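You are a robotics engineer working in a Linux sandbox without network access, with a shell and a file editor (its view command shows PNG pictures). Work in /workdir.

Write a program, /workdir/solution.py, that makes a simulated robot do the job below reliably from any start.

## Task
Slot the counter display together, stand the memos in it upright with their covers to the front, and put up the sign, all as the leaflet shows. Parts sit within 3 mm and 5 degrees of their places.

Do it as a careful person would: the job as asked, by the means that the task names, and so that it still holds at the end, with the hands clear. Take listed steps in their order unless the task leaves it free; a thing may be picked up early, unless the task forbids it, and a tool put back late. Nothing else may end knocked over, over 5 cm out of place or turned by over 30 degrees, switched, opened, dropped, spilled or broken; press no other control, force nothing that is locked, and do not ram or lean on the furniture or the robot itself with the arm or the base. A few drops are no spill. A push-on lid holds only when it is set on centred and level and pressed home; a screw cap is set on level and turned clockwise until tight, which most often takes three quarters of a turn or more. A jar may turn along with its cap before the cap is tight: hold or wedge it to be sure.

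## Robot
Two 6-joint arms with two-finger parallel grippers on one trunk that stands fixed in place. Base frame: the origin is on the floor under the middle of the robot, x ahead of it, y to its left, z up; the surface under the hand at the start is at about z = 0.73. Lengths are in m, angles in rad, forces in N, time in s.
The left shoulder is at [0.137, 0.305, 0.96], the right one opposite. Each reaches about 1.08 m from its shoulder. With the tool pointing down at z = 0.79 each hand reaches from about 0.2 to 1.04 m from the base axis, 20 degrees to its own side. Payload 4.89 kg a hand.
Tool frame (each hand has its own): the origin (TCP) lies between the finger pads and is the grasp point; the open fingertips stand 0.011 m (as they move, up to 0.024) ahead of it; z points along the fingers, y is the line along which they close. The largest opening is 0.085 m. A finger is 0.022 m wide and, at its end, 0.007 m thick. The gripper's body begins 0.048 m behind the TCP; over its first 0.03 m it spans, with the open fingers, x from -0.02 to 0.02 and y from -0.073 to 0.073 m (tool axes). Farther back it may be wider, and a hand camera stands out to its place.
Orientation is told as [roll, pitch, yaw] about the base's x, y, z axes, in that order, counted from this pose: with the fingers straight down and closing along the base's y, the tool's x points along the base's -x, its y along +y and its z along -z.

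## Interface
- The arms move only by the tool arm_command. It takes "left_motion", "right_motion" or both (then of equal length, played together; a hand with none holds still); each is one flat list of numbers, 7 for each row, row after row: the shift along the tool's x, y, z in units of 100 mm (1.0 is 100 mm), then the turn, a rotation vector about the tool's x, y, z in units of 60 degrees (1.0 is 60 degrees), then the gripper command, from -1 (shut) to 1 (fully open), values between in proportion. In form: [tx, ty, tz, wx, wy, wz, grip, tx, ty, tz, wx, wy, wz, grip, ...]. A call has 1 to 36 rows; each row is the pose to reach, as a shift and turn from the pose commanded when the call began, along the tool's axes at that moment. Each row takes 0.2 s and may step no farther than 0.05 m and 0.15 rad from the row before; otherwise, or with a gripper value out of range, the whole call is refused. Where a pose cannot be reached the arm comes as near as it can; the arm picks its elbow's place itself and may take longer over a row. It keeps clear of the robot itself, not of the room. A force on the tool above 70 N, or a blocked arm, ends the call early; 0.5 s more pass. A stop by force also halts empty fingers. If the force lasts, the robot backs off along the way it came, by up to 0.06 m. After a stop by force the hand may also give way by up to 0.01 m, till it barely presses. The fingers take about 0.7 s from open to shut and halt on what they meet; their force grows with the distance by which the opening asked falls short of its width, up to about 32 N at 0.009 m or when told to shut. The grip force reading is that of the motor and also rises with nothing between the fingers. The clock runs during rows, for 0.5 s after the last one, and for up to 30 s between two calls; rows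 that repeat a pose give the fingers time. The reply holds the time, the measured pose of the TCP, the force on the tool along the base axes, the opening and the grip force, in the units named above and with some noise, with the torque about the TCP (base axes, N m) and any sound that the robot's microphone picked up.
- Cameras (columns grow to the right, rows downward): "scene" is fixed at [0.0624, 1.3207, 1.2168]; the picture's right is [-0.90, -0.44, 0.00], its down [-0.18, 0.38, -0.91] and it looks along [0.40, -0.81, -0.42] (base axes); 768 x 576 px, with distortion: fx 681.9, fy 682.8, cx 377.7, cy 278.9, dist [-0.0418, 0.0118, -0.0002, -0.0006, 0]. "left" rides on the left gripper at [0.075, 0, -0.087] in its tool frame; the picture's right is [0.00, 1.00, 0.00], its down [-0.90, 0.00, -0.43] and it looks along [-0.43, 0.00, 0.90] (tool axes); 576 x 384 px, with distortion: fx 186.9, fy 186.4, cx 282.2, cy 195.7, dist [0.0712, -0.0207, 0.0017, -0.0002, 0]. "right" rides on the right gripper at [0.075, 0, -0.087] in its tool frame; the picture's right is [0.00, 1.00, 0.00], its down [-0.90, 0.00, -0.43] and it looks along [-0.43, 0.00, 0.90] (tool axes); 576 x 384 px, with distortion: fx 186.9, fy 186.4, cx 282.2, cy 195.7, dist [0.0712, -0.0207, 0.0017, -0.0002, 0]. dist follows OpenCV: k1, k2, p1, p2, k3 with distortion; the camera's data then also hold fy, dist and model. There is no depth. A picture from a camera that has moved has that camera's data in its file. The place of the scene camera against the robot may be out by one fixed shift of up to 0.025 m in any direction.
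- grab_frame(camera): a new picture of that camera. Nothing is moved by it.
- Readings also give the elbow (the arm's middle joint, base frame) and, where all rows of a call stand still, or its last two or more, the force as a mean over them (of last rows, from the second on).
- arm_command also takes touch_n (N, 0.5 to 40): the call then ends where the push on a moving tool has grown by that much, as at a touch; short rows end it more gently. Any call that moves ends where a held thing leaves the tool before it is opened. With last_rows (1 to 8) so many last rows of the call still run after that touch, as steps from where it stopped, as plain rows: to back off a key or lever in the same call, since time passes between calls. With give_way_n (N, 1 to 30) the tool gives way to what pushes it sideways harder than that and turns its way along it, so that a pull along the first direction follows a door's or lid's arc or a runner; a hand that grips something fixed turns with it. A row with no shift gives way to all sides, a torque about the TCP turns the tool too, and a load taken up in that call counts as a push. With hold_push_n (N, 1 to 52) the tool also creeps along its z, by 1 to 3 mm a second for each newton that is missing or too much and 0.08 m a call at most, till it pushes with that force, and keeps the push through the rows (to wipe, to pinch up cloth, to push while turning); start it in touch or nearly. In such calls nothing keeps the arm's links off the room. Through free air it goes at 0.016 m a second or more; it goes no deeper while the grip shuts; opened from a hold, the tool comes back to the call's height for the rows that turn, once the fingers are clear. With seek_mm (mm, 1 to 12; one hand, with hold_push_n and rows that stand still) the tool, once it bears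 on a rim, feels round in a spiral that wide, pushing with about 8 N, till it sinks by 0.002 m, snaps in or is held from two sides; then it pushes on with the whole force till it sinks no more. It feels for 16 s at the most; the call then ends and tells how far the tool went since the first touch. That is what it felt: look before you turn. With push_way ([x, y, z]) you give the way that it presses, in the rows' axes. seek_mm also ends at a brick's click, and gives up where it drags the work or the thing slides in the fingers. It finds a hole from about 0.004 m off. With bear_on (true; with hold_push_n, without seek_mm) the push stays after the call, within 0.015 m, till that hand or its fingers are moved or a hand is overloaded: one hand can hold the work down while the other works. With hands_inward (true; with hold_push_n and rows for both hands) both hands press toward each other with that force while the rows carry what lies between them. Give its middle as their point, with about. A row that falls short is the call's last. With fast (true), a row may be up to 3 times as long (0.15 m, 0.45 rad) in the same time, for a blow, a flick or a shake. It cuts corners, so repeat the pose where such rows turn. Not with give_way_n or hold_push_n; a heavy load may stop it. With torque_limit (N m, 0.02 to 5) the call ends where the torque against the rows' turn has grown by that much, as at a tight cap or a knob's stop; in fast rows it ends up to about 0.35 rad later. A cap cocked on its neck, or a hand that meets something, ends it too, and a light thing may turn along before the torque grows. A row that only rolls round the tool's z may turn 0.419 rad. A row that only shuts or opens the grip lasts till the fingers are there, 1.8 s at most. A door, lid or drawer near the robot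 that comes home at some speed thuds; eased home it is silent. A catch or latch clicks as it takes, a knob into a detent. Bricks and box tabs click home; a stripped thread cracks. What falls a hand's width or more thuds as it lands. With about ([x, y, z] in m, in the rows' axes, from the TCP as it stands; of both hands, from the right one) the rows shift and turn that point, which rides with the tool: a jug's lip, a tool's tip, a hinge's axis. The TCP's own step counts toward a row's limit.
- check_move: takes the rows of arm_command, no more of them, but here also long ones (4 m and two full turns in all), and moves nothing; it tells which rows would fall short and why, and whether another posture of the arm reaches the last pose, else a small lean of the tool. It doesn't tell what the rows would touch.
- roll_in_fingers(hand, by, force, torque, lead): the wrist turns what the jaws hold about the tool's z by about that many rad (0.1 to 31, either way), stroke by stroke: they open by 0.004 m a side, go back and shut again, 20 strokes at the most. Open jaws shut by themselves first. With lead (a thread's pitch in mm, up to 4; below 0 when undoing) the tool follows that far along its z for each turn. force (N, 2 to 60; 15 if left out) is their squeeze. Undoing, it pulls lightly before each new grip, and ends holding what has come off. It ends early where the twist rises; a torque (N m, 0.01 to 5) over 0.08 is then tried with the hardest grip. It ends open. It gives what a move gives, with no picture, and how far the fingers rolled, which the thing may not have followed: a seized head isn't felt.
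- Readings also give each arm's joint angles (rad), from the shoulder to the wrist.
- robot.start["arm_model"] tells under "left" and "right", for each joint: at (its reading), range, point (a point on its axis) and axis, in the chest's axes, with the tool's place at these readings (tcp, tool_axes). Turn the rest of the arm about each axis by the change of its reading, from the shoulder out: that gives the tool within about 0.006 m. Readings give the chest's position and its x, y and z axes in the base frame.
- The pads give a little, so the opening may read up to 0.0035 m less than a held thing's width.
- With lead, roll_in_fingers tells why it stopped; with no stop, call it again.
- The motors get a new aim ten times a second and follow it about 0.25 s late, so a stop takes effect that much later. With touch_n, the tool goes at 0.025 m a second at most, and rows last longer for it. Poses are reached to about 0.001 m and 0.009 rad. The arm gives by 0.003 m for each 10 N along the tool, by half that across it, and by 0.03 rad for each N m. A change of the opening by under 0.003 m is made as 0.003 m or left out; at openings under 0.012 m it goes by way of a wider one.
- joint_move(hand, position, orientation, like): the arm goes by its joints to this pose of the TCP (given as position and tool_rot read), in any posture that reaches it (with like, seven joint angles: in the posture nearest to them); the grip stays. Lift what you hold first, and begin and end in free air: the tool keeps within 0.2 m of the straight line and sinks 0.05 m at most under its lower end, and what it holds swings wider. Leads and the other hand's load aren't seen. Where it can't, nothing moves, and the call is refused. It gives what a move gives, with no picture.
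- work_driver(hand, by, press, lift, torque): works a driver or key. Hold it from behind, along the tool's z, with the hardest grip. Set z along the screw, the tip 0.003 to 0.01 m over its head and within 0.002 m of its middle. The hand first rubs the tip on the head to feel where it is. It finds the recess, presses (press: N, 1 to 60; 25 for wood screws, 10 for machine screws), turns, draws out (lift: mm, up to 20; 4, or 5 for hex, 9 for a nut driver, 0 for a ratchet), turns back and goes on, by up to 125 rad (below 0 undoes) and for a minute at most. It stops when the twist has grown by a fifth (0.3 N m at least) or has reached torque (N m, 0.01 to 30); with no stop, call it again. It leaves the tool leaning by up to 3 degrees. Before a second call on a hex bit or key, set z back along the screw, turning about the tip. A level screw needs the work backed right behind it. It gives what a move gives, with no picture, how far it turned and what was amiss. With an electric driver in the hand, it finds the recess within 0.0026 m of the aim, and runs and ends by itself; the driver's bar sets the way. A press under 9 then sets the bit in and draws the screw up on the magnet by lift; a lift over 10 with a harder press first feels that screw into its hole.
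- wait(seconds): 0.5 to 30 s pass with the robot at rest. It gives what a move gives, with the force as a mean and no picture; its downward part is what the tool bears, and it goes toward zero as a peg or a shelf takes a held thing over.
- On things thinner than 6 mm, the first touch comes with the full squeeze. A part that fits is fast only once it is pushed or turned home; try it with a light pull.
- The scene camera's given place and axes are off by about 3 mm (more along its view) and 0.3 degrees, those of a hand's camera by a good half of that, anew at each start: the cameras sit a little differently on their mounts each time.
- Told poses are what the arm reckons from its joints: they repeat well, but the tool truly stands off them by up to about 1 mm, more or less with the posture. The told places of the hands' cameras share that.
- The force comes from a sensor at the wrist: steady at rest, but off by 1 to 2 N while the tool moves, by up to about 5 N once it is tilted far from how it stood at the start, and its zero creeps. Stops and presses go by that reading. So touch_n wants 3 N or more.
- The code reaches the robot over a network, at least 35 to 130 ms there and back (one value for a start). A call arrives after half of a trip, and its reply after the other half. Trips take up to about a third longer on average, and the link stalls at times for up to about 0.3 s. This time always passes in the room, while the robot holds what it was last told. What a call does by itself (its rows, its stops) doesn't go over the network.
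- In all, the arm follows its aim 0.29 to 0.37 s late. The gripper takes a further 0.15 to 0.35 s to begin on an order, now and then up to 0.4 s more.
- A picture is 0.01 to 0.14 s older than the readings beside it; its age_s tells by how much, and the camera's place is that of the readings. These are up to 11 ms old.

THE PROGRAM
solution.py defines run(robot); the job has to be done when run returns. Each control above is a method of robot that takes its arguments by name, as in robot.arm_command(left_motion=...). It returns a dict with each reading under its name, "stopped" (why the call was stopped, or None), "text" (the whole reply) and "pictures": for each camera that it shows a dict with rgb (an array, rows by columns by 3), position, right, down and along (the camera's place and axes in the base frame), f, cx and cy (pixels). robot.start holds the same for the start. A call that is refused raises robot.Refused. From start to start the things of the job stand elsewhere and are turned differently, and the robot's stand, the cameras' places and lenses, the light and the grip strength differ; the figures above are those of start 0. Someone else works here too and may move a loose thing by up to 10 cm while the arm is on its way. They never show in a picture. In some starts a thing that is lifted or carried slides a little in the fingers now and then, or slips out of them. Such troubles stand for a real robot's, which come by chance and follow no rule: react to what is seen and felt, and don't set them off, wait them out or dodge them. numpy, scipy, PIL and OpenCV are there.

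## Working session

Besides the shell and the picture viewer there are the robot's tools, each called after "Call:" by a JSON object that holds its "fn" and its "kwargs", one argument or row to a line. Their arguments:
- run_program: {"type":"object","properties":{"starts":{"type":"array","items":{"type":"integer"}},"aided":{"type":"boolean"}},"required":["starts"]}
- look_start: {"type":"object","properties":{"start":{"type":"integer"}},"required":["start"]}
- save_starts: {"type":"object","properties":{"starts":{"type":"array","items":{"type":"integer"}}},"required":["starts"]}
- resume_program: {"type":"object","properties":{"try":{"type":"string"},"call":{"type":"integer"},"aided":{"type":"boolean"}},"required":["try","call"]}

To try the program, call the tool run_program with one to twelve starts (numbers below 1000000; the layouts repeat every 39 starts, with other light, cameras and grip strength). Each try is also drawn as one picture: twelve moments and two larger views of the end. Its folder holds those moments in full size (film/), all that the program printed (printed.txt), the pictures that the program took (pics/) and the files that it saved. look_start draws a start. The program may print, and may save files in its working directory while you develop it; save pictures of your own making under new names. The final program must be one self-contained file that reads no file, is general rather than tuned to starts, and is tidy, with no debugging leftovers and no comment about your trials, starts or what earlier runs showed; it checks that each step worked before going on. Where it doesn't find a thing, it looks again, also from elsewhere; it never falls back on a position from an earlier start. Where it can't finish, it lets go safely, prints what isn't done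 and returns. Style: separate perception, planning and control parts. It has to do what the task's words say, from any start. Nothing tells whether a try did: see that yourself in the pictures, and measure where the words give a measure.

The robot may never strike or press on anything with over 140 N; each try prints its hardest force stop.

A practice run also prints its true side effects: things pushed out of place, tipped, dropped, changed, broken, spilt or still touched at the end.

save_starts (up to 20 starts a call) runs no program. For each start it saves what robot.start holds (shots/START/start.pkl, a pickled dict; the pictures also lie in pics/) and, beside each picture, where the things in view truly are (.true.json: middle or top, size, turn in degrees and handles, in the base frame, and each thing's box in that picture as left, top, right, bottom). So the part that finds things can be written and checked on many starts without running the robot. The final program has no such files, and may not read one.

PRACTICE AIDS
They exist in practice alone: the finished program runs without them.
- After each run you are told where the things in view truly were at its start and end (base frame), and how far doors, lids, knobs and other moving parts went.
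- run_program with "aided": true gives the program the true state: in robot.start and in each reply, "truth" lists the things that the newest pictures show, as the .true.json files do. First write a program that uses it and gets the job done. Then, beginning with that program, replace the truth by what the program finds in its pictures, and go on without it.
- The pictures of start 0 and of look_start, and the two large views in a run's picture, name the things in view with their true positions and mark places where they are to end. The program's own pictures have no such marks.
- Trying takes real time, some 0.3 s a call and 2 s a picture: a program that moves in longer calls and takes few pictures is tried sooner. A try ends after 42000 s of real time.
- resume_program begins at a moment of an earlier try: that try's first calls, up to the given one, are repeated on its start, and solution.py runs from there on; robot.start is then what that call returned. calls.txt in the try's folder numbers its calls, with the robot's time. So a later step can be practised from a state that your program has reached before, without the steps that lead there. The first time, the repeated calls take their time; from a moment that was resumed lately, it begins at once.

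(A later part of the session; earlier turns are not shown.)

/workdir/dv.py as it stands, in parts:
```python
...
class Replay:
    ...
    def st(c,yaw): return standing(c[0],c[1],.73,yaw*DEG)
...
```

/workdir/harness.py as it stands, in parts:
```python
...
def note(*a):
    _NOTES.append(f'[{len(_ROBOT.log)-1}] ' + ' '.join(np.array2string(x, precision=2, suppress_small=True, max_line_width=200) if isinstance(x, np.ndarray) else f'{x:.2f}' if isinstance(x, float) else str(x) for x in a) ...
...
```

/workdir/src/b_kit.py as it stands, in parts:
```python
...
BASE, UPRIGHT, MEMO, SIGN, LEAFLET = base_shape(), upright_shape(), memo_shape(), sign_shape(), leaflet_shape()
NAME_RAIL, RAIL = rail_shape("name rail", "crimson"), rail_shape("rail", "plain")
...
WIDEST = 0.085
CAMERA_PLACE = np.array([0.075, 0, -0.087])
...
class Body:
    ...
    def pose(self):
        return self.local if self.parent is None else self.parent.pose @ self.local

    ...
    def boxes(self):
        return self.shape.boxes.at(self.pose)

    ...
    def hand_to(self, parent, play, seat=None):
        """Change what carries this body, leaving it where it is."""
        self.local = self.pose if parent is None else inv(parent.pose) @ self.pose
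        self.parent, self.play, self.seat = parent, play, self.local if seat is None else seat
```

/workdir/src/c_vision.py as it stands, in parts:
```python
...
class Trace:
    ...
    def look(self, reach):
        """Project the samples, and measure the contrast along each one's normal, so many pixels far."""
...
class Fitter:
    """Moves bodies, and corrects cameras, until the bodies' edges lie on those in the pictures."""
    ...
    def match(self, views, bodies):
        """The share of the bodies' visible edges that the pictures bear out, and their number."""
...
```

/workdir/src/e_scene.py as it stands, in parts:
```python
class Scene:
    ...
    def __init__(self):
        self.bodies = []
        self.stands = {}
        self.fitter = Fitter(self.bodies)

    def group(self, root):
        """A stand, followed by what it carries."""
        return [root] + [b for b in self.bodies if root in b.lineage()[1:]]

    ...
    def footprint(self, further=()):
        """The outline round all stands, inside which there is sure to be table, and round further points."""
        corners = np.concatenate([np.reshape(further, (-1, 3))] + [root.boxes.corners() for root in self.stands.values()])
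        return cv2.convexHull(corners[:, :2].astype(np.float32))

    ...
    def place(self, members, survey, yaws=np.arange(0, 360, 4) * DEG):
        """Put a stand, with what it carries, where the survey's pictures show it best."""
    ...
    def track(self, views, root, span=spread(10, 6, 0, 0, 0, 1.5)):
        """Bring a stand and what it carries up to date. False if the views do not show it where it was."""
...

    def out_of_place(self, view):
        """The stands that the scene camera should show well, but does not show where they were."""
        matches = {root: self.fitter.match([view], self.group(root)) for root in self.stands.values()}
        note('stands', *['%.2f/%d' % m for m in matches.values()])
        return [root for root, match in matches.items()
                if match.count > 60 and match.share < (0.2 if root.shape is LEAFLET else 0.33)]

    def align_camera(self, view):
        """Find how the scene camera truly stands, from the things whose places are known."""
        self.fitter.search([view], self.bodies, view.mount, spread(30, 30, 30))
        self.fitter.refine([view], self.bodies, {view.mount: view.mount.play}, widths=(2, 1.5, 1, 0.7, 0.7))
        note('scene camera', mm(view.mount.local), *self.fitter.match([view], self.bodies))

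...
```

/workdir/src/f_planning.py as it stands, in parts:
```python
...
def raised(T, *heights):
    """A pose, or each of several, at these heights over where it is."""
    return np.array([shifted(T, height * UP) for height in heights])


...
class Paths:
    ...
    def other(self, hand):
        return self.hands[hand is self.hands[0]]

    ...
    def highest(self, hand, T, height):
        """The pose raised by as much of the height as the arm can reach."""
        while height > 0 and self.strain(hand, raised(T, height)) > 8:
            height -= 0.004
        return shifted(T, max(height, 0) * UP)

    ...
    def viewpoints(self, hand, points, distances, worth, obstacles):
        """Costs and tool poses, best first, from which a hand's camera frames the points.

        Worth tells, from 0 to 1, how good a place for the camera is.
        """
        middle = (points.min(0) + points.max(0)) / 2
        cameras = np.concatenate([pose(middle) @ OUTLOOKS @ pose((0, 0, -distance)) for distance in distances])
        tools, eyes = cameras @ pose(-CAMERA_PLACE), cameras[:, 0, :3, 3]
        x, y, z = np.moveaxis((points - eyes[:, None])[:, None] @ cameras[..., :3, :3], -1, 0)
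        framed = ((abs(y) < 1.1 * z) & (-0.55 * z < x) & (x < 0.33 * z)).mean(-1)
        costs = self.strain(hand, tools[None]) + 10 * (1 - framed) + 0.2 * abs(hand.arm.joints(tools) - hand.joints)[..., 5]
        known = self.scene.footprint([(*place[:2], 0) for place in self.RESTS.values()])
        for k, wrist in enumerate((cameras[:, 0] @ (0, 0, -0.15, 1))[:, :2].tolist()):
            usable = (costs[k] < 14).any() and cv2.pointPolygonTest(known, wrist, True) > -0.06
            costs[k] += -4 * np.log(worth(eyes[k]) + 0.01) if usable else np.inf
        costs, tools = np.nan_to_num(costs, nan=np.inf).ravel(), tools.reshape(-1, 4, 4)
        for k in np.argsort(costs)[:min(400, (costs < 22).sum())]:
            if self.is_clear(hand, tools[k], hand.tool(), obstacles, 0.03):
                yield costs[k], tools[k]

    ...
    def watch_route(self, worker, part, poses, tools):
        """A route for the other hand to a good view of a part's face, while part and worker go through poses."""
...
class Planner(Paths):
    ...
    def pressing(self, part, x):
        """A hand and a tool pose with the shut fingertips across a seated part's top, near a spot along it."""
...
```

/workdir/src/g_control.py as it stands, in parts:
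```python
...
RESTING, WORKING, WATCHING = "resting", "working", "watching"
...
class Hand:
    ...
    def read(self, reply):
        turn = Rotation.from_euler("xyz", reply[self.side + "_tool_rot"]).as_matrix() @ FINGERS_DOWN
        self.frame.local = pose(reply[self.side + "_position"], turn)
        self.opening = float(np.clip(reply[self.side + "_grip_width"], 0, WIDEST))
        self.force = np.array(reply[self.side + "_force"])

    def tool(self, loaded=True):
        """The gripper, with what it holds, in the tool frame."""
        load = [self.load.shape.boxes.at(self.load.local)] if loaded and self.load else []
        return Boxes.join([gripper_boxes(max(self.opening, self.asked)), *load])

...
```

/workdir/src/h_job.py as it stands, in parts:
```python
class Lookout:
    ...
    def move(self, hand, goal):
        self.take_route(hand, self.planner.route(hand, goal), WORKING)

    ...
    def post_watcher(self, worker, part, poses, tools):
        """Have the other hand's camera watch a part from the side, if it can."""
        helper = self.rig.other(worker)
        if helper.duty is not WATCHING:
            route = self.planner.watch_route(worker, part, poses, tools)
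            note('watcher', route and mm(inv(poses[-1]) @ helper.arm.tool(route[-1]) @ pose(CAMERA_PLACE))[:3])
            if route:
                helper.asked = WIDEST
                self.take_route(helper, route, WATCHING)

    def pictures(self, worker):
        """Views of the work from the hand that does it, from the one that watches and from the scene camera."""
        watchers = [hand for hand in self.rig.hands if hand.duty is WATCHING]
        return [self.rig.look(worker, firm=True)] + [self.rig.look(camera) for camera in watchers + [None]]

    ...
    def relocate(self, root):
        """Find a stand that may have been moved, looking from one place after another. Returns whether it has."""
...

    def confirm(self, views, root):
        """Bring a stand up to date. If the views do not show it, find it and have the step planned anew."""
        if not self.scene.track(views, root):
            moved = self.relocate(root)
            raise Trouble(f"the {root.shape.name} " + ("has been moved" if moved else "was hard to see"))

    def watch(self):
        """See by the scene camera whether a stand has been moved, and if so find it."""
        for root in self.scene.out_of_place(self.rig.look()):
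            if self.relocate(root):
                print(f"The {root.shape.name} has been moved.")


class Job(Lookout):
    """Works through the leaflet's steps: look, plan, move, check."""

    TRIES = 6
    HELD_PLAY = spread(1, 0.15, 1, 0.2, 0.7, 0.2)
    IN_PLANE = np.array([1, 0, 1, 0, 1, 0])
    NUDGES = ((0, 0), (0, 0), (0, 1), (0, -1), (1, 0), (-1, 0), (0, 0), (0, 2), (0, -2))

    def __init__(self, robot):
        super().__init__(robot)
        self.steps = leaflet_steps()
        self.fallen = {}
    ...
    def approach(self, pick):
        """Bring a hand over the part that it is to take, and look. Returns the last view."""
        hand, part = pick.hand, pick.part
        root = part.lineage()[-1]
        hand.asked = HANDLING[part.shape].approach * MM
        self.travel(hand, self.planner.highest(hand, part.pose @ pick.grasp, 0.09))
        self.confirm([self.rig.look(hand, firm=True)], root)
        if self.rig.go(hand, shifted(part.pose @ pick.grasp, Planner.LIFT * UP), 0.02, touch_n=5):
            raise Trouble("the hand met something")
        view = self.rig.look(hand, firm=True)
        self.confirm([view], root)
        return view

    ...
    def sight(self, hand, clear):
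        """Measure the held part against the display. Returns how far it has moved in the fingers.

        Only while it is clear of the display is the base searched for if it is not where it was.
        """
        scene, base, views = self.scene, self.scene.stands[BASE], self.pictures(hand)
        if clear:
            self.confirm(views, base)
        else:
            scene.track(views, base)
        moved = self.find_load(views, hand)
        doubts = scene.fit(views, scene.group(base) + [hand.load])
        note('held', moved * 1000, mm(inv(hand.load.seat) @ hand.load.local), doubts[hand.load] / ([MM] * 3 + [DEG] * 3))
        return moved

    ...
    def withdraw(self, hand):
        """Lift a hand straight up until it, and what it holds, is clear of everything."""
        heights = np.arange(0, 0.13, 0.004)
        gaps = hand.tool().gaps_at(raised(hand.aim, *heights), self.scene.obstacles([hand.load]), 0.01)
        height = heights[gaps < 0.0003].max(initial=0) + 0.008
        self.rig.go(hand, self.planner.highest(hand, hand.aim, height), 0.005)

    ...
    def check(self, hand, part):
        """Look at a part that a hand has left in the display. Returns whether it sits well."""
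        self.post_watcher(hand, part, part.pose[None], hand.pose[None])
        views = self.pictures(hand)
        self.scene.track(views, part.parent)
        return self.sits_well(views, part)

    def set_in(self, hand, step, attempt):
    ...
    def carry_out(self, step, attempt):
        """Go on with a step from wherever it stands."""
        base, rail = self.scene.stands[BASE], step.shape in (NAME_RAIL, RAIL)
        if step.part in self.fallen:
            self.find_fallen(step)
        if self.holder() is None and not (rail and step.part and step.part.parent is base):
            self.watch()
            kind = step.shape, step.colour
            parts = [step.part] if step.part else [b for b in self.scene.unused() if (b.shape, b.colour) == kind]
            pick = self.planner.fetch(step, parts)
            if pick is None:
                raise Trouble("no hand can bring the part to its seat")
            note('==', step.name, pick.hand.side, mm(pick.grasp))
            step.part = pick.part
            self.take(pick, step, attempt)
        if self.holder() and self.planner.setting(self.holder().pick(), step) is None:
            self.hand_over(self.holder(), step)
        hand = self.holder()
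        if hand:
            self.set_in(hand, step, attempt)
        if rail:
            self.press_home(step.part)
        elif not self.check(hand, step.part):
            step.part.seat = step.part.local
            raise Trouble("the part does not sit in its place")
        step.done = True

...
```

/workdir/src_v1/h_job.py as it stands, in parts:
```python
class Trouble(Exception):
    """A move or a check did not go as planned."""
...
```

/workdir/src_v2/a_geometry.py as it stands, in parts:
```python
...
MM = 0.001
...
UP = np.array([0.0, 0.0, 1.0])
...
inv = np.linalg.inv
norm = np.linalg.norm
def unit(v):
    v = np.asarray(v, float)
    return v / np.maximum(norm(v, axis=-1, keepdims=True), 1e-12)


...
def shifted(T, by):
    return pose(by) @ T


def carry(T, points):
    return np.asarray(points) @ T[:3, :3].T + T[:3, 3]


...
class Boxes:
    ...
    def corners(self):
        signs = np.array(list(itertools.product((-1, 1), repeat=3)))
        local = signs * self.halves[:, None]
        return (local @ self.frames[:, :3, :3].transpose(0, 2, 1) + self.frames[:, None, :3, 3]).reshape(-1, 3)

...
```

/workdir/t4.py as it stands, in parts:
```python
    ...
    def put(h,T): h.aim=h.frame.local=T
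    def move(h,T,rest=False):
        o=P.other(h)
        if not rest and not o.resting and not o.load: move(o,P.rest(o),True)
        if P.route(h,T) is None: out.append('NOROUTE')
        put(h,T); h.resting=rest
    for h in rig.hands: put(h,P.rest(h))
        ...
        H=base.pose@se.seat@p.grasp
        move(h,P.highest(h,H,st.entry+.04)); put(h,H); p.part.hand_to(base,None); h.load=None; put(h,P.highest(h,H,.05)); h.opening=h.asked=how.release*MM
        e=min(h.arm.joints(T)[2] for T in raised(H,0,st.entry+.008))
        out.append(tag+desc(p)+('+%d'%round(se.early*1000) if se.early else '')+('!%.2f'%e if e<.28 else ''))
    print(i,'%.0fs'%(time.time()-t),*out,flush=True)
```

```bash
cd /workdir && cat > ed.py <<'E'
def sub(f,a,b,n=1):
    s=open('src/'+f).read(); assert s.count(a)>=1,(f,a); open('src/'+f,'w').write(s.replace(a,b) if n==0 else s.replace(a,b,n))
def cut(f,a,b,new):
    s=open('src/'+f).read(); i=s.index(a); j=s.index(b,i) if b else len(s); open('src/'+f,'w').write(s[:i]+new+s[j:])
E
python3 - <<'E'
from ed import *
f='h_job.py'
sub(f,'''            route = self.planner.watch_route(worker, part, poses, tools)
''','''            helper.asked = WIDEST
            route = self.planner.watch_route(worker, part, poses, tools)
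''')
sub(f,'''                helper.asked = WIDEST
                self.take_route''','''                self.take_route''')
sub(f,'height = heights[gaps < 0.0003].max(initial=0) + 0.008','height = heights[gaps < 0.003].max(initial=0) + 0.008')
cut(f,'    def confirm(','class Job','''    def confirm(self, views, root):
        """Bring a stand up to date. If the views do not show it, find it and have the step planned anew."""
        if not self.scene.track(views, root):
            moved = self.relocate(root)
            raise Trouble(f"the {root.shape.name} " + ("has been moved" if moved else "was hard to see"))

    def watch(self, views):
        """If the views do not show all stands where they were, find them and have the step planned anew."""
        for root, share in self.scene.out_of_place(views):
            if self.relocate(root):
                raise Trouble(f"the {root.shape.name} has been moved")
            self.scene.least_share[root.shape] = 0.8 * share
            raise Trouble(f"the {root.shape.name} was hard to see")


''')
sub(f,'''        self.confirm([self.rig.look(hand, firm=True)], root)
''','''        views = self.pictures(hand)
        self.confirm(views[:1], root)
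        self.watch(views)
''')
sub(f,'''            self.confirm(views, base)
        else:''','''            self.confirm(views, base)
            self.watch(views)
        else:''')
sub(f,'''            self.watch()
''','')
sub(f,'TRIES = 6','TRIES = 8')
sub(f,"Only while it is clear of the display is the base searched for if it is not where it was.","Only while it is clear of the display is a stand searched for that is not where it was.")
f='e_scene.py'
cut(f,'    def out_of_place','    def align_camera','''    def out_of_place(self, views):
        """The stands, with their shares of edges borne out, that the views should show well but do not."""
        matches = {root: self.fitter.match(views, self.group(root)) for root in self.stands.values()}
        note('stands', *['%.2f/%d' % m for m in matches.values()])
        return [(root, share) for root, (share, count) in matches.items()
                if count > 100 and share < self.least_share[root.shape]]

''')
sub(f,'''        self.fitter = Fitter(self.bodies)
''','''        self.fitter = Fitter(self.bodies)
        self.least_share = {shape: 0.18 if shape is LEAFLET else 0.3 for shape in self.STANDS}
''')
sub('f_planning.py','known = self.scene.footprint([(*place[:2], 0) for place in self.RESTS.values()])','known = self.scene.footprint([*self.RESTS.values(), *(each.arm.foot for each in self.hands)])')
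E
python3 - <<'E'
s=open('/workdir/t4.py').read()
s=s.replace("if not rest and not o.resting and not o.load","if not rest and o.duty is not RESTING and not o.load").replace("h.resting=rest","h.duty=RESTING if rest else WORKING")
s=s.replace("""        move(h,P.highest(h,H,st.entry+.04)); put(h,H); p.part.hand_to(base,None); h.load=None; put(h,P.highest(h,H,.05)); h.opening=h.asked=how.release*MM
""","""        seat=base.pose@se.seat; top=max(b.boxes.corners()[:,2].max() for b in S.group(base))
        move(h,P.highest(h,H,top+.025-seat[2,3])); o=P.other(h); o.asked=WIDEST
        poses=np.array([p.part.pose,*raised(seat,st.entry,0)]); r=P.watch_route(h,p.part,poses,poses@inv(p.part.local)); w='{-}'
        if r:
            put(o,o.arm.tool(r[-1])); o.duty=WATCHING; e=carry(inv(seat)@o.pose,CAMERA_PLACE)-p.part.shape.boxes.corners().mean(0)-st.entry*UP/2; w='{%d,%.1f}'%(norm(e)*100,abs(unit(e)[1]))
        put(h,H); p.part.hand_to(base,None); h.load=None; put(h,P.highest(h,H,.04)); h.opening=h.asked=how.release*MM
        if st.shape in (RAIL,NAME_RAIL):
            k,T=P.pressing(p.part,0); w+='p%s%d'%(k.side[0]*(k is not h),(inv(seat)@T@(0,0,.024,1))[0]*1000); k.asked=0
            if k is h:
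                if P.route(h,shifted(T,.025*UP)) is None: w+='NOROUTE'
                put(h,shifted(T,.025*UP))
            else: move(k,shifted(T,.025*UP))
""").replace("if e<.28 else ''))","if e<.28 else '')+w)")
open('/workdir/t4.py','w').write(s)
E
./build.sh; (python3 t4.py 10 1 7 > o1.txt 2>&1 &  python3 t4.py 15 2 17 > o2.txt 2>&1; wait); cat o1.txt o2.txt
```

```text
1990 solution.py
10 16s L{35,0.9} L4{35,0.9} L{36,0.9} L4{35,0.9} L+2{36,0.7}p0 L+2{35,0.7}p0 L{34,0.7}p0 L+12{34,0.7}p0 L{27,0.7} L{27,0.6} L{35,0.9} L{27,0.7} L{27,0.6} L{27,0.9} L{27,0.6} L{28,0.6} L{28,0.8} L{29,0.8}
1 42s [r0 -25 20 0] L{35,0.8} L{28,0.9} L{36,0.9} L4{27,0.9} L4+2{35,0.5}p9 L12+2{35,0.6}p9 L20{34,0.9}p0 L24+10{-}p0 R{27,0.9} R{35,0.9} R16{27,0.9} R{26,0.9} R{27,0.9} R16{27,0.9} R{27,0.9} R{28,0.9} R16{28,0.9} L8+4{-}
7 30s L24{35,0.9} L20{28,0.9} R{27,0.8} R{27,0.9} L20+4{35,0.7}p0 L32+4{-}p9 L48{-}p9 L44@-109>R+12{34,0.9}p0 R20{26,0.9} R{27,0.9} R{27,0.9} R20{26,0.9} R4{27,0.9} R{27,0.9} R20{27,0.9} R4{28,0.9} R{28,0.8} R{36,0.9}
15 42s [l0 -24 11 17] L{27,0.8} L{36,0.9} L4{36,0.9} L8{35,0.9} L16@-65+4{35,0.6}p9 L32+4{-}p9 L36{34,0.5}p0 L24@-78+10{-}p0 R{27,0.9} R16{27,0.9} R32{21,0.9} R{26,0.9} R16{27,0.9} R36{27,0.9} R{27,0.9} R16{28,0.9} L8{26,0.8} L16+16{-}
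2 16s L{34,0.9} L4{35,0.9} L{35,0.9} L{35,0.9} L+2{35,0.4}p0 L+2{34,0.4}p0 L{34,0.6}p0 L+12{34,0.6}p0 L{35,0.4} L{27,0.4} L{27,0.6} L{27,0.6} L{27,0.6} L{27,0.7} L{27,0.6} L{28,0.6} L{28,0.7} L{29,0.8}
17 29s [r0 -40 -7 24] R{27,0.9} R8{28,0.8} R8{37,0.8} L4{28,0.9} L24>R@88+2{36,0.8}p0 L44@-76+4!0.28{26,0.9}pr0 L40{26,0.9}p8 L32+10{26,0.9}p8 R{27,0.9} R{27,0.9} R12{27,0.9} R{26,0.9} R{27,0.9} R12{27,0.9} R{27,0.9} R{28,0.9} R8{28,0.9} NOROUTE R12+8{26,1.0}
```

```bash
cd /workdir && wc -l src/*.py harness.py && cat build.sh && ls
```

```text
   247 src/a_geometry.py
   221 src/b_kit.py
   239 src/c_vision.py
    82 src/d_survey.py
   183 src/e_scene.py
   401 src/f_planning.py
   139 src/g_control.py
   451 src/h_job.py
    85 src/kin.py
    27 harness.py
  2075 total
#!/bin/sh
# dev build (with notes and log); "final" strips the note lines and the harness
cd /workdir
if [ "$1" = final ]; then cat src/[a-z]_*.py | grep -v '^ *note(' > solution.py; else cat src/[a-z]_*.py harness.py > solution.py; fi
python3 -m py_compile solution.py && wc -l solution.py
__pycache__
build.sh
cam.py
dv.py
ed.py
harness.py
leaf0.pkl
leaf1.pkl
lib0.py
lib1.py
map.py
meas.py
nn.sh
o1.txt
o2.txt
pics
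runs
sheet.py
shots
show.py
solution.py
src
src_v1
src_v2
start0
t1.pkl
t1.py
t2.py
t3.py
t4.py
t5.py
t6.py
t7.py
t8.py
tr.py
v
x_base.py
x_scan.py
```

```bash
cd /workdir && cat src/a_geometry.py src/b_kit.py
```

```text
"""Slot the counter display together, stand the memos in it and put up the sign.

The file has five parts: geometry, the kit, perception, planning and control.
Lengths are in metres, except in the kit's drawings, which are in millimetres.
"""
import itertools
from collections import namedtuple
from functools import cached_property, lru_cache

import cv2
import numpy as np
from scipy.spatial.transform import Rotation

# ======================================================================================
# Geometry
# ======================================================================================

MM = 0.001
DEG = np.pi / 180
UP = np.array([0.0, 0.0, 1.0])
FINGERS_DOWN = np.diag([-1.0, 1.0, -1.0])
inv = np.linalg.inv
norm = np.linalg.norm


def unit(v):
    v = np.asarray(v, float)
    return v / np.maximum(norm(v, axis=-1, keepdims=True), 1e-12)


def wrap(angle):
    return (angle + np.pi) % (2 * np.pi) - np.pi


def pose(place=(0, 0, 0), turn=(0, 0, 0)):
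    """A 4 x 4 pose from a place and a rotation vector or matrix."""
    turn = np.asarray(turn, float)
    T = np.eye(4)
    T[:3, :3] = turn if turn.ndim == 2 else Rotation.from_rotvec(turn).as_matrix()
    T[:3, 3] = place
    return T


def standing(x, y, z, yaw=0.0):
    return pose((x, y, z), (0, 0, yaw))


def twist(T):
    """The shift and the rotation vector of a pose, as six numbers."""
    return np.r_[T[:3, 3], Rotation.from_matrix(T[:3, :3]).as_rotvec()]


def untwist(six):
    return pose(six[:3], six[3:])


def spread(x=0.0, y=0.0, z=0.0, roll=0.0, pitch=0.0, yaw=0.0):
    """How far a pose may be off, along and about its own axes, in millimetres and degrees."""
    return np.array([x * MM, y * MM, z * MM, roll * DEG, pitch * DEG, yaw * DEG])


def shifted(T, by):
    return pose(by) @ T


def carry(T, points):
    return np.asarray(points) @ T[:3, :3].T + T[:3, 3]


def heading(T):
    return np.arctan2(T[1, 0], T[0, 0])


def line(start, end, step, turn_step=0.14):
    """Poses along the straight way from start (left out) to end."""
    shift = end[:3, 3] - start[:3, 3]
    turn = twist(inv(start) @ end)[3:]
    count = int(max(1, np.ceil(norm(shift) / step - 1e-6), np.ceil(norm(turn) / turn_step)))
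    return [shifted(start @ pose(turn=turn * k / count), shift * k / count) for k in range(1, count + 1)]


class Boxes:
    """A set of oriented boxes: what hides things from a camera and what a hand must avoid."""

    def __init__(self, frames=(), halves=()):
        self.frames = np.array(frames, float).reshape(-1, 4, 4)
        self.halves = np.array(halves, float).reshape(-1, 3)

    @staticmethod
    def drawn(*spans):
        """Boxes given as (x0, x1, y0, y1, z0, z1) in millimetres."""
        spans = np.array(spans, float).reshape(-1, 3, 2) * MM
        return Boxes([pose(s.mean(1)) for s in spans], abs(spans[..., 1] - spans[..., 0]) / 2)

    @staticmethod
    def bars(starts, ends, across, halves):
        """Boxes that run from point to point, with the given half widths."""
        along = unit(ends - starts)
        side = unit(np.cross(along, across))
        frames = np.zeros(along.shape[:-1] + (4, 4))
        frames[..., :3, :] = np.stack([np.cross(side, along), side, along, (starts + ends) / 2], -1)
        frames[..., 3, 3] = 1
        length = norm(ends - starts, axis=-1)[..., None] / 2
        return Boxes(frames, np.concatenate([np.broadcast_to(halves, length.shape[:-1] + (2,)), length], -1))

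    @staticmethod
    def join(sets):
        sets = [Boxes()] + list(sets)
        return Boxes(np.concatenate([s.frames for s in sets]), np.concatenate([s.halves for s in sets]))

    def at(self, T):
        """These boxes at a pose, or at each of several poses."""
        frames = np.asarray(T).reshape(-1, 1, 4, 4) @ self.frames
        return Boxes(frames, np.tile(self.halves, (len(frames), 1)))

    def grown(self, by):
        return Boxes(self.frames, np.maximum(self.halves + by, 1e-5))

    def corners(self):
        signs = np.array(list(itertools.product((-1, 1), repeat=3)))
        local = signs * self.halves[:, None]
        return (local @ self.frames[:, :3, :3].transpose(0, 2, 1) + self.frames[:, None, :3, 3]).reshape(-1, 3)

    def gaps(self, other, enough=0.05):
        """Each box's least distance to other boxes (below zero where they overlap), up to enough."""
        span, other_span = ((abs(b.frames[:, :3, :3]) @ b.halves[..., None])[..., 0] for b in (self, other))
        near = np.ones((len(span), len(other_span)), bool)
        for k in range(3):
            near &= abs(other.frames[:, k, 3] - self.frames[:, k, 3, None]) < span[:, k, None] + other_span[:, k] + enough
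        i, j = np.nonzero(near)
        a, b = self.frames[i, :3, :3].transpose(0, 2, 1), other.frames[j, :3, :3].transpose(0, 2, 1)
        crossed = np.cross(a[:, :, None], b[:, None]).reshape(-1, 9, 3)
        crossed = np.where(norm(crossed, axis=-1, keepdims=True) > 1e-3, unit(crossed), a[:, :1])
        axes = np.concatenate([a, b, crossed], 1)
        reach = (abs(axes @ a.transpose(0, 2, 1)) @ self.halves[i, :, None]
                 + abs(axes @ b.transpose(0, 2, 1)) @ other.halves[j, :, None])
        apart = other.frames[j, :3, 3:] - self.frames[i, :3, 3:]
        least = np.full(len(span), float(enough))
        np.minimum.at(least, i, (abs(axes @ apart) - reach).max(1)[:, 0])
        return least

    def gap(self, other, enough=0.05):
        return self.gaps(other, enough).min(initial=enough)

    def gaps_at(self, poses, other, enough=0.05):
        """The gap to other boxes with these boxes at each of several poses."""
        return self.at(poses).gaps(other, enough).reshape(-1, len(self.frames)).min(1, initial=enough)

    def hide(self, eye, points):
        """Which points are hidden from the eye by one of the boxes."""
        hidden = np.zeros(len(points), bool)
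        rays = points - eye
        length = norm(rays, axis=1)
        for T, half in zip(self.frames, self.halves):
            middle = T[:3, 3] - eye
            ahead = rays @ middle / length
            near = np.nonzero((middle @ middle - ahead ** 2 < half @ half) & ~hidden)[0]
            if len(near):
                origin, way = -middle @ T[:3, :3], rays[near] @ T[:3, :3] + 1e-12
                a, b = (-half - origin) / way, (half - origin) / way
                enter, leave = np.minimum(a, b).max(1), np.maximum(a, b).min(1)
                hidden[near] = (enter < leave) & (enter < 1) & (leave > 0)
        return hidden


class Arm:
    """Closed-form kinematics of one arm, in the posture that it has at the start."""

    JOINTS = [0, 1, 3, 4, 5, 6]
    LINK_HALVES = np.array([0.062, 0.06, 0.045, 0.045, 0.045, 0.042])

    def __init__(self, model, chest):
        point = np.array(model["point"])[self.JOINTS] + chest
        axis = unit(np.array(model["axis"])[self.JOINTS])
        tool = pose(np.array(model["tcp"]) + chest, np.array(model["tool_axes"]).T)
        side, along = axis[1], tool[:3, 2]
        self.limits = np.array(model["range"])[self.JOINTS]
        self.foot = point[0]
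        self.hand = (tool[:3, 3] - point[4]) @ along
        wrist = tool[:3, 3] - self.hand * along
        self.upper, self.fore, self.link = (
            norm(np.cross(v, side)) for v in (point[2] - point[1], point[3] - point[2], wrist - point[3]))
        self.offset = (wrist - self.foot) @ side
        ways = [UP, side, side, side, np.cross(along, side), along]
        self.signs = np.sign([a @ w for a, w in zip(axis, ways)])
        self.zero = np.array(model["at"])[self.JOINTS] - self.signs * self._angles(tool)

    def _angles(self, T):
        along = T[..., :3, 2]
        wrist = T[..., :3, 3] - self.hand * along - self.foot
        with np.errstate(invalid="ignore"):
            swing = (np.arctan2(wrist[..., 1], wrist[..., 0])
                     - np.arcsin(self.offset / norm(wrist[..., :2], axis=-1)))
            ahead = np.stack([np.cos(swing), np.sin(swing), 0 * swing], -1)
            side = np.cross(UP, ahead)
            link = unit(np.cross(along, side))
            end = wrist - self.link * link
            r, h = (end * ahead).sum(-1), end[..., 2]
            elbow = np.arccos((r * r + h * h - self.upper ** 2 - self.fore ** 2) / (2 * self.upper * self.fore))
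        shoulder = np.arctan2(r, h) - np.arctan2(self.fore * np.sin(elbow), self.upper + self.fore * np.cos(elbow))
        pitch = np.arctan2((link * ahead).sum(-1), link[..., 2]) - shoulder - elbow
        lean = np.arctan2((along * side).sum(-1), (along * np.cross(side, link)).sum(-1))
        x = T[..., :3, 0]
        roll = np.arctan2(-(x * np.cross(along, link)).sum(-1), -(x * link).sum(-1))
        return np.stack([swing, shoulder, elbow, pitch, lean, roll], -1)

    def joints(self, T):
        """The joint angles for tool poses; not a number where out of reach."""
        middle = self.limits.mean(1)
        return middle + wrap(self.zero + self.signs * self._angles(np.asarray(T)) - middle)

    def lean(self, q):
        """How far the tool leans out of the arm's plane. The wrist is singular at a right angle."""
        return q[..., 4] - self.zero[4]

    def _chain(self, q):
        swing, shoulder, elbow, pitch, lean, roll = np.moveaxis((q - self.zero) * self.signs, -1, 0)[..., None]
        ahead = np.concatenate([np.cos(swing), np.sin(swing), 0 * swing], -1)
        side = np.cross(UP, ahead)
        upper, fore, link = (np.sin(a) * ahead + np.cos(a) * UP
                             for a in (shoulder, shoulder + elbow, shoulder + elbow + pitch))
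        along = np.cos(lean) * np.cross(side, link) + np.sin(lean) * side
        x = -np.cos(roll) * link - np.sin(roll) * np.cross(along, link)
        bend = self.foot + self.upper * upper
        end = bend + self.fore * fore
        across = self.offset * side
        wrist = end + across + self.link * link
        return (self.foot + across, bend + across, bend, end, end + across, wrist), x, along

    def tool(self, q):
        """The tool poses for joint angles."""
        chain, x, along = self._chain(q)
        T = np.zeros(q.shape[:-1] + (4, 4))
        T[..., :3, :] = np.stack([x, np.cross(along, x), along, chain[-1] + self.hand * along], -1)
        T[..., 3, 3] = 1
        return T

    def links(self, q):
        """The arm's links as boxes, for one posture or several."""
        chain, _, along = self._chain(q)
        points = np.stack(chain + (chain[-1] + 0.1 * along,), -2)
        starts, ends = points[..., :-1, :], points[..., 1:, :]
        beyond = unit(ends - starts) * self.LINK_HALVES[:, None]
        return Boxes.bars(starts - beyond, ends + beyond * [[1], [1], [1], [1], [1], [0]],
                          np.array([0.01, 0.02, 1.0]), np.c_[self.LINK_HALVES, self.LINK_HALVES])


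# ======================================================================================
# The kit: shapes of its parts, and their places as the leaflet shows them.
# A part's frame: x along its face, y through it from front to back, z up from its foot.
# ======================================================================================

TABLE_Z = 0.73
X, Y, Z = np.eye(3)


class Shape:
    """Solid boxes, sampled edges (each with the normals of its two faces) and coloured marks."""

    def __init__(self, name, *spans):
        self.name = name
        self.boxes = Boxes.drawn(*spans)
        self.edges = np.zeros((0, 4, 3))
        self.marks = []

    def edge(self, a, b, face, other_face, spacing=4.0):
        a, b = np.array(a, float), np.array(b, float)
        count = int(round(norm(b - a) / spacing))
        rows = [[(a + (b - a) * (k + 0.5) / count) * MM, unit(b - a), face, other_face] for k in range(count)]
        self.edges = np.concatenate([self.edges, np.reshape(rows, (-1, 4, 3))])
        return self

    def prism(self, outline, low, high, axis=1, spacing=4.0):
        """The edges of an anticlockwise outline that is drawn out along one axis."""
        def point(uv, w):
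            return np.insert(np.array(uv, float), axis, w)

        ends = list(zip(outline, outline[1:] + outline[:1]))
        rims = [unit(point((b[1] - a[1], a[0] - b[0]), 0)) for a, b in ends]
        for k, (a, b) in enumerate(ends):
            for w, sign in ((low, -1), (high, 1)):
                self.edge(point(a, w), point(b, w), rims[k], point((0, 0), sign), spacing)
            if rims[k] @ rims[k - 1] < 0.8:
                self.edge(point(a, low), point(a, high), rims[k], rims[k - 1], spacing)
        return self

    def block(self, x0, x1, y0, y1, z0, z1, spacing=4.0):
        return self.prism([(x0, z0), (x1, z0), (x1, z1), (x0, z1)], y0, y1, spacing=spacing)

    def mark(self, look, xs, ys, z, weight=1.0):
        """Points with this look from wherever they are seen (or seldom, with a weight below 0).

        A look is a colour, or "edge": one along x, or with a weight below 0 one along y.
        """
        self.marks.append((look, np.array(list(itertools.product(xs, ys, [z])), float) * MM, weight))
        return self


SLOTS_X = (-132, -44, 44, 132)
RAILS_YZ = ((-28.5, 12), (-9.5, 42), (9.5, 72), (28.5, 72))
POCKETS_X = (-88, 0, 88)
POCKETS_YZ = ((-19, 12), (0, 42), (19, 72))
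SIGN_XYZ = (154, 0, 4)
TOP_STEP_Y = 25.8
COLUMNS = ("orange", "teal", "purple")


def base_shape():
    end, side, low, high, slot, wall, hole = 164, 44.3, -11.7, 7.3, 2.3, 36.8, 4.3
    shape = Shape("base", (-end, end, -side, side, 0, 12), (-end, end, low, side, 0, 42),
                  (-end, end, high, side, 0, 72))
    shape.prism([(-side, 0), (side, 0), (side, 72), (high, 72), (high, 42), (low, 42), (low, 12), (-side, 12)],
                -end, end, axis=0, spacing=6)
    stairs = [(-wall, 12), (low, 12), (low, 42), (high, 42), (high, 72), (wall, 72)]
    for x in SLOTS_X:
        for (a, b), face in zip(zip(stairs, stairs[1:]), itertools.cycle((Z, -Y))):
            for sign in (-1, 1):
                shape.edge((x + sign * slot, *a), (x + sign * slot, *b), face, face, 2.5)
        for y, z in (stairs[0], stairs[-1]):
            shape.edge((x - 1, y, z), (x + 1, y, z), Z, Z, 1)
    x, y = SIGN_XYZ[:2]
    for sign in (-1, 1):
        shape.edge((x + sign * hole, y - 3, 42), (x + sign * hole, y + 3, 42), Z, Z, 1.5)
        shape.edge((x - 3, y + sign * hole, 42), (x + 3, y + sign * hole, 42), Z, Z, 1.5)
    along = range(-156, 157, 24)
    shape.mark("walnut", along, (14, 37), 72).mark("walnut", along, (-37, 0, 37), 12)
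    shape.mark("walnut", along, (52,), 72, -0.4).mark("walnut", along, (-52,), 12, -0.4)
    shape.mark("walnut", (-172, 172), (14, 37), 72, -0.3).mark("walnut", (-172, 172), (-37, -14), 12, -0.3)
    return shape.mark("edge", along, (side,), 72, 0.6).mark("edge", along, (-side,), 12, 0.4)


def upright_shape():
    shape = Shape("upright", (-36.5, -26, -2, 2, 0, 28), (-36.5, -31, -2, 2, 0, 46), (-26, -7, -2, 2, 0, 58),
                  (-20, -12, -2, 2, 0, 70), (-7, 36.5, -2, 2, 0, 88), (2, 36.5, -2, 2, 0, 106))
    shape.mark("birch", (-20, 0, 15, 30), (0,), 40).mark("birch", (5, 20, 32), (0,), 84)
    shape.mark("birch", (-46, 46), (0,), 40, -0.5).mark("edge", (8, 20, 32), (0,), 106, 0.6)
    return shape.prism([
        (-35.5, 0), (35.5, 0), (36.5, 1), (36.5, 104.3), (35, 106), (32.3, 106), (30.8, 104.3), (30.8, 88),
        (26.2, 88), (26.2, 104.3), (24.7, 106), (13.3, 106), (11.8, 104.3), (11.8, 88), (7.2, 88), (7.2, 103),
        (5.5, 105.7), (-6, 80), (-7.2, 74), (-7.2, 58), (-11.8, 58), (-11.8, 73), (-13.5, 75.7), (-25, 50),
        (-26.2, 44), (-26.2, 28), (-30.8, 28), (-30.8, 44.3), (-32.3, 46), (-35, 46), (-36.5, 44.3), (-36.5, 1),
    ], -2, 2, spacing=3)


def rail_shape(name, colour):
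    outline = [(-144, 40), (-144, 1.5), (-142.5, 0)]
    for x in SLOTS_X:
        outline += [(x - 3.8, 0), (x - 2.3, 1.5), (x - 2.3, 20), (x + 2.3, 20), (x + 2.3, 1.5), (x + 3.8, 0)]
    shape = Shape(name, (-144, 144, -2, 2, 0, 40))
    shape.prism(outline + [(142.5, 0), (144, 1.5), (144, 40)], -2, 2, spacing=4.5)
    for sign in (-1, 1):
        shape.edge((sign * 144, -1, 40), (sign * 144, 1, 40), Z, sign * X, 0.7)
    along = range(-135, 136, 30)
    shape.mark("edge", along, (0,), 40).mark(colour, along, (0,), 24, 3.0 if colour == "crimson" else 0.3)
    return shape.mark("crimson", (-155, 155), (0,), 24, -0.5)


def memo_shape():
    shape = Shape("memo", (-40.5, 40.5, -4, 4, 0, 127))
    shape.block(-35.5, 40.5, -4, 4, 0, 127)
    shape.mark("cover", (-25, 0, 30), (0,), 84).mark("cover", (-50, 50), (0,), 106, -0.4)
    shape.mark("edge", (-30, -10, 10, 33), (0,), 127).mark("plain", (-25, 0, 30), (0,), 127, 0.4)
    return shape.edge((40.5, -2.5, 127), (40.5, 2.5, 127), Z, X, 1)


def sign_shape():
    shape = Shape("sign", (-4, 4, -4, 4, 0, 122), (4, 54, -1, 1, 84, 120))
    shape.block(-4, 4, -4, 4, 0, 122, 3)
    return shape.block(4, 54, -1, 1, 84, 120, 3).mark("yellow", (15, 30, 45), (0,), 104)


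def leaflet_shape():
    """An A3 sheet that leans back by 30 degrees on its stand."""
    slope, face = np.array([0, 0.5, 0.866]), np.array([0, -0.866, 0.5])
    shape = Shape("leaflet", (-210, 210, 10, 190, 0, 6))
    sheet = Boxes.bars(np.zeros((1, 3)), 300 * MM * slope[None], X, np.array([210, 2]) * MM).at(pose(-3 * MM * face))
    shape.boxes = Boxes.join([shape.boxes, sheet])
    corners = [-210 * X, 210 * X, 210 * X + 297 * slope, -210 * X + 297 * slope]
    for a, b in zip(corners, corners[1:] + corners[:1]):
        shape.edge(a, b, face, face, 8)
    panels = (-165, -135, -65, -35, 35, 65, 135, 165)
    for xs, up, weight in ((panels, 218, 1), (panels, 135, 1), ((-130, -100, -75, 20, 90, 160), 48, 1),
                           ((-200, -185, -25, -5, 200), 48, -0.7), ((-203, -100, 0, 97, 203), 135, -0.7)):
        shape.mark("dark", xs, (up * slope[1],), up * slope[2], weight)
    return shape.mark("edge", range(-200, 201, 40), (297 * slope[1],), 297 * slope[2])


def rack_shape(name, *spans):
    shape = Shape(name, *spans)
    for span in spans:
        x0, x1, y0, y1, _, top = span
        shape.block(*span, spacing=6).mark("wood", (x0 + 8, 0, x1 - 8), (y0 + 8, y1 - 8), top, 0.5)
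    return shape


BASE, UPRIGHT, MEMO, SIGN, LEAFLET = base_shape(), upright_shape(), memo_shape(), sign_shape(), leaflet_shape()
NAME_RAIL, RAIL = rail_shape("name rail", "crimson"), rail_shape("rail", "plain")
UPRIGHT_RACK = rack_shape("upright rack", (-31, 31, -76.4, 76.4, 0, 22.6), (-20, 20, -112, -76.4, 0, 30))
RAIL_RACK = rack_shape("rail rack", (-108.5, 108.5, -70, 70, 0, 17))
LONG_RACK = rack_shape("long memo rack", (-29.4, 29.4, -102, 102, 0, 30))
SHORT_RACK = rack_shape("short memo rack", (-29.4, 29.4, -81, 81, 0, 30))

RACK_PLAY = {UPRIGHT: spread(0.8, 0.4, 0.1, 1.2, 0.1, 0.3), SIGN: spread(0.7, 0.7, 0.3, 2.5, 2.5, 4),
             NAME_RAIL: spread(1, 0.4, 0.1, 2, 0.03, 0.2), RAIL: spread(1, 0.4, 0.1, 2, 0.03, 0.2),
             MEMO: spread(1, 0.6, 0.1, 1.2, 0.1, 0.5)}
RACK_SEATS = {
    UPRIGHT_RACK: [(UPRIGHT, standing(0, y * MM, 6 * MM)) for y in (60, 20, -20, -60)]
    + [(SIGN, standing(0, -96.5 * MM, 8.5 * MM, -90 * DEG))],
    RAIL_RACK: [(NAME_RAIL if y < -50 else RAIL, standing(0, y * MM, 6 * MM)) for y in (-54, -18, 18, 54)],
    LONG_RACK: [(MEMO, standing(0, y * MM, 6 * MM)) for y in (-84, -42, 0, 42, 84)],
    SHORT_RACK: [(MEMO, standing(0, y * MM, 6 * MM)) for y in (-63, -21, 21, 63)],
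}


WIDEST = 0.085
CAMERA_PLACE = np.array([0.075, 0, -0.087])


def finger_tip(opening):
    """How far the fingertips stand ahead of the TCP, in millimetres."""
    return 24 - 57 + np.sqrt(57 ** 2 - (opening / MM / 2 - 6.2) ** 2)


def gripper_boxes(opening, with_camera=True):
    """The gripper in the tool frame."""
    w, tip = opening / MM / 2, finger_tip(opening)
    spans = [(-20, 20, -25, 25, -75, -48), (-30, 30, -43, 43, -95, -68), (-39, 39, -39, 39, -145, -88),
             (-57, -28, -18, 18, -120, -78)]
    if with_camera:
        spans += [(30, 101, -16, 16, -132, -96), (78, 96, -16, 16, -96, -82)]
    starts, ends, halves = [], [], []
    for s in (-1, 1):
        spans += [(-11, 11, s * w, s * (w + 6.5), tip - 37.5, tip),
                  (-7.5, 7.5, s * w, s * (w + 13.3), tip - 45, tip - 6)]
        inner, outer = (0, s * (w + 7), tip - 44), (0, s * (w + 24), tip - 50)
        starts += [inner, outer, inner]
        ends += [(0, s * 13, -77), (0, s * (58 + w / 4), -72 - w / 2.5), outer]
        halves += [(19.5, 7), (14, 7.5), (8, 6)]
    starts, ends = np.array(starts) * MM, np.array(ends) * MM
    beyond = unit(ends - starts) * 6 * MM
    return Boxes.join([Boxes.drawn(*spans), Boxes.bars(starts - beyond, ends + beyond, X, np.array(halves) * MM)])


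class Body:
    """A thing in the room: its shape, its pose on whatever carries it, and its play about its seat there."""

    def __init__(self, shape, local, parent=None, play=None):
        self.shape, self.local, self.parent = shape, local, parent
        self.seat, self.play = local, play
        self.colour = None

    @property
    def pose(self):
        return self.local if self.parent is None else self.parent.pose @ self.local

    @property
    def boxes(self):
        return self.shape.boxes.at(self.pose)

    def lineage(self):
        return [self] + (self.parent.lineage() if self.parent else [])

    def hand_to(self, parent, play, seat=None):
        """Change what carries this body, leaving it where it is."""
        self.local = self.pose if parent is None else inv(parent.pose) @ self.pose
        self.parent, self.play, self.seat = parent, play, self.local if seat is None else seat
```

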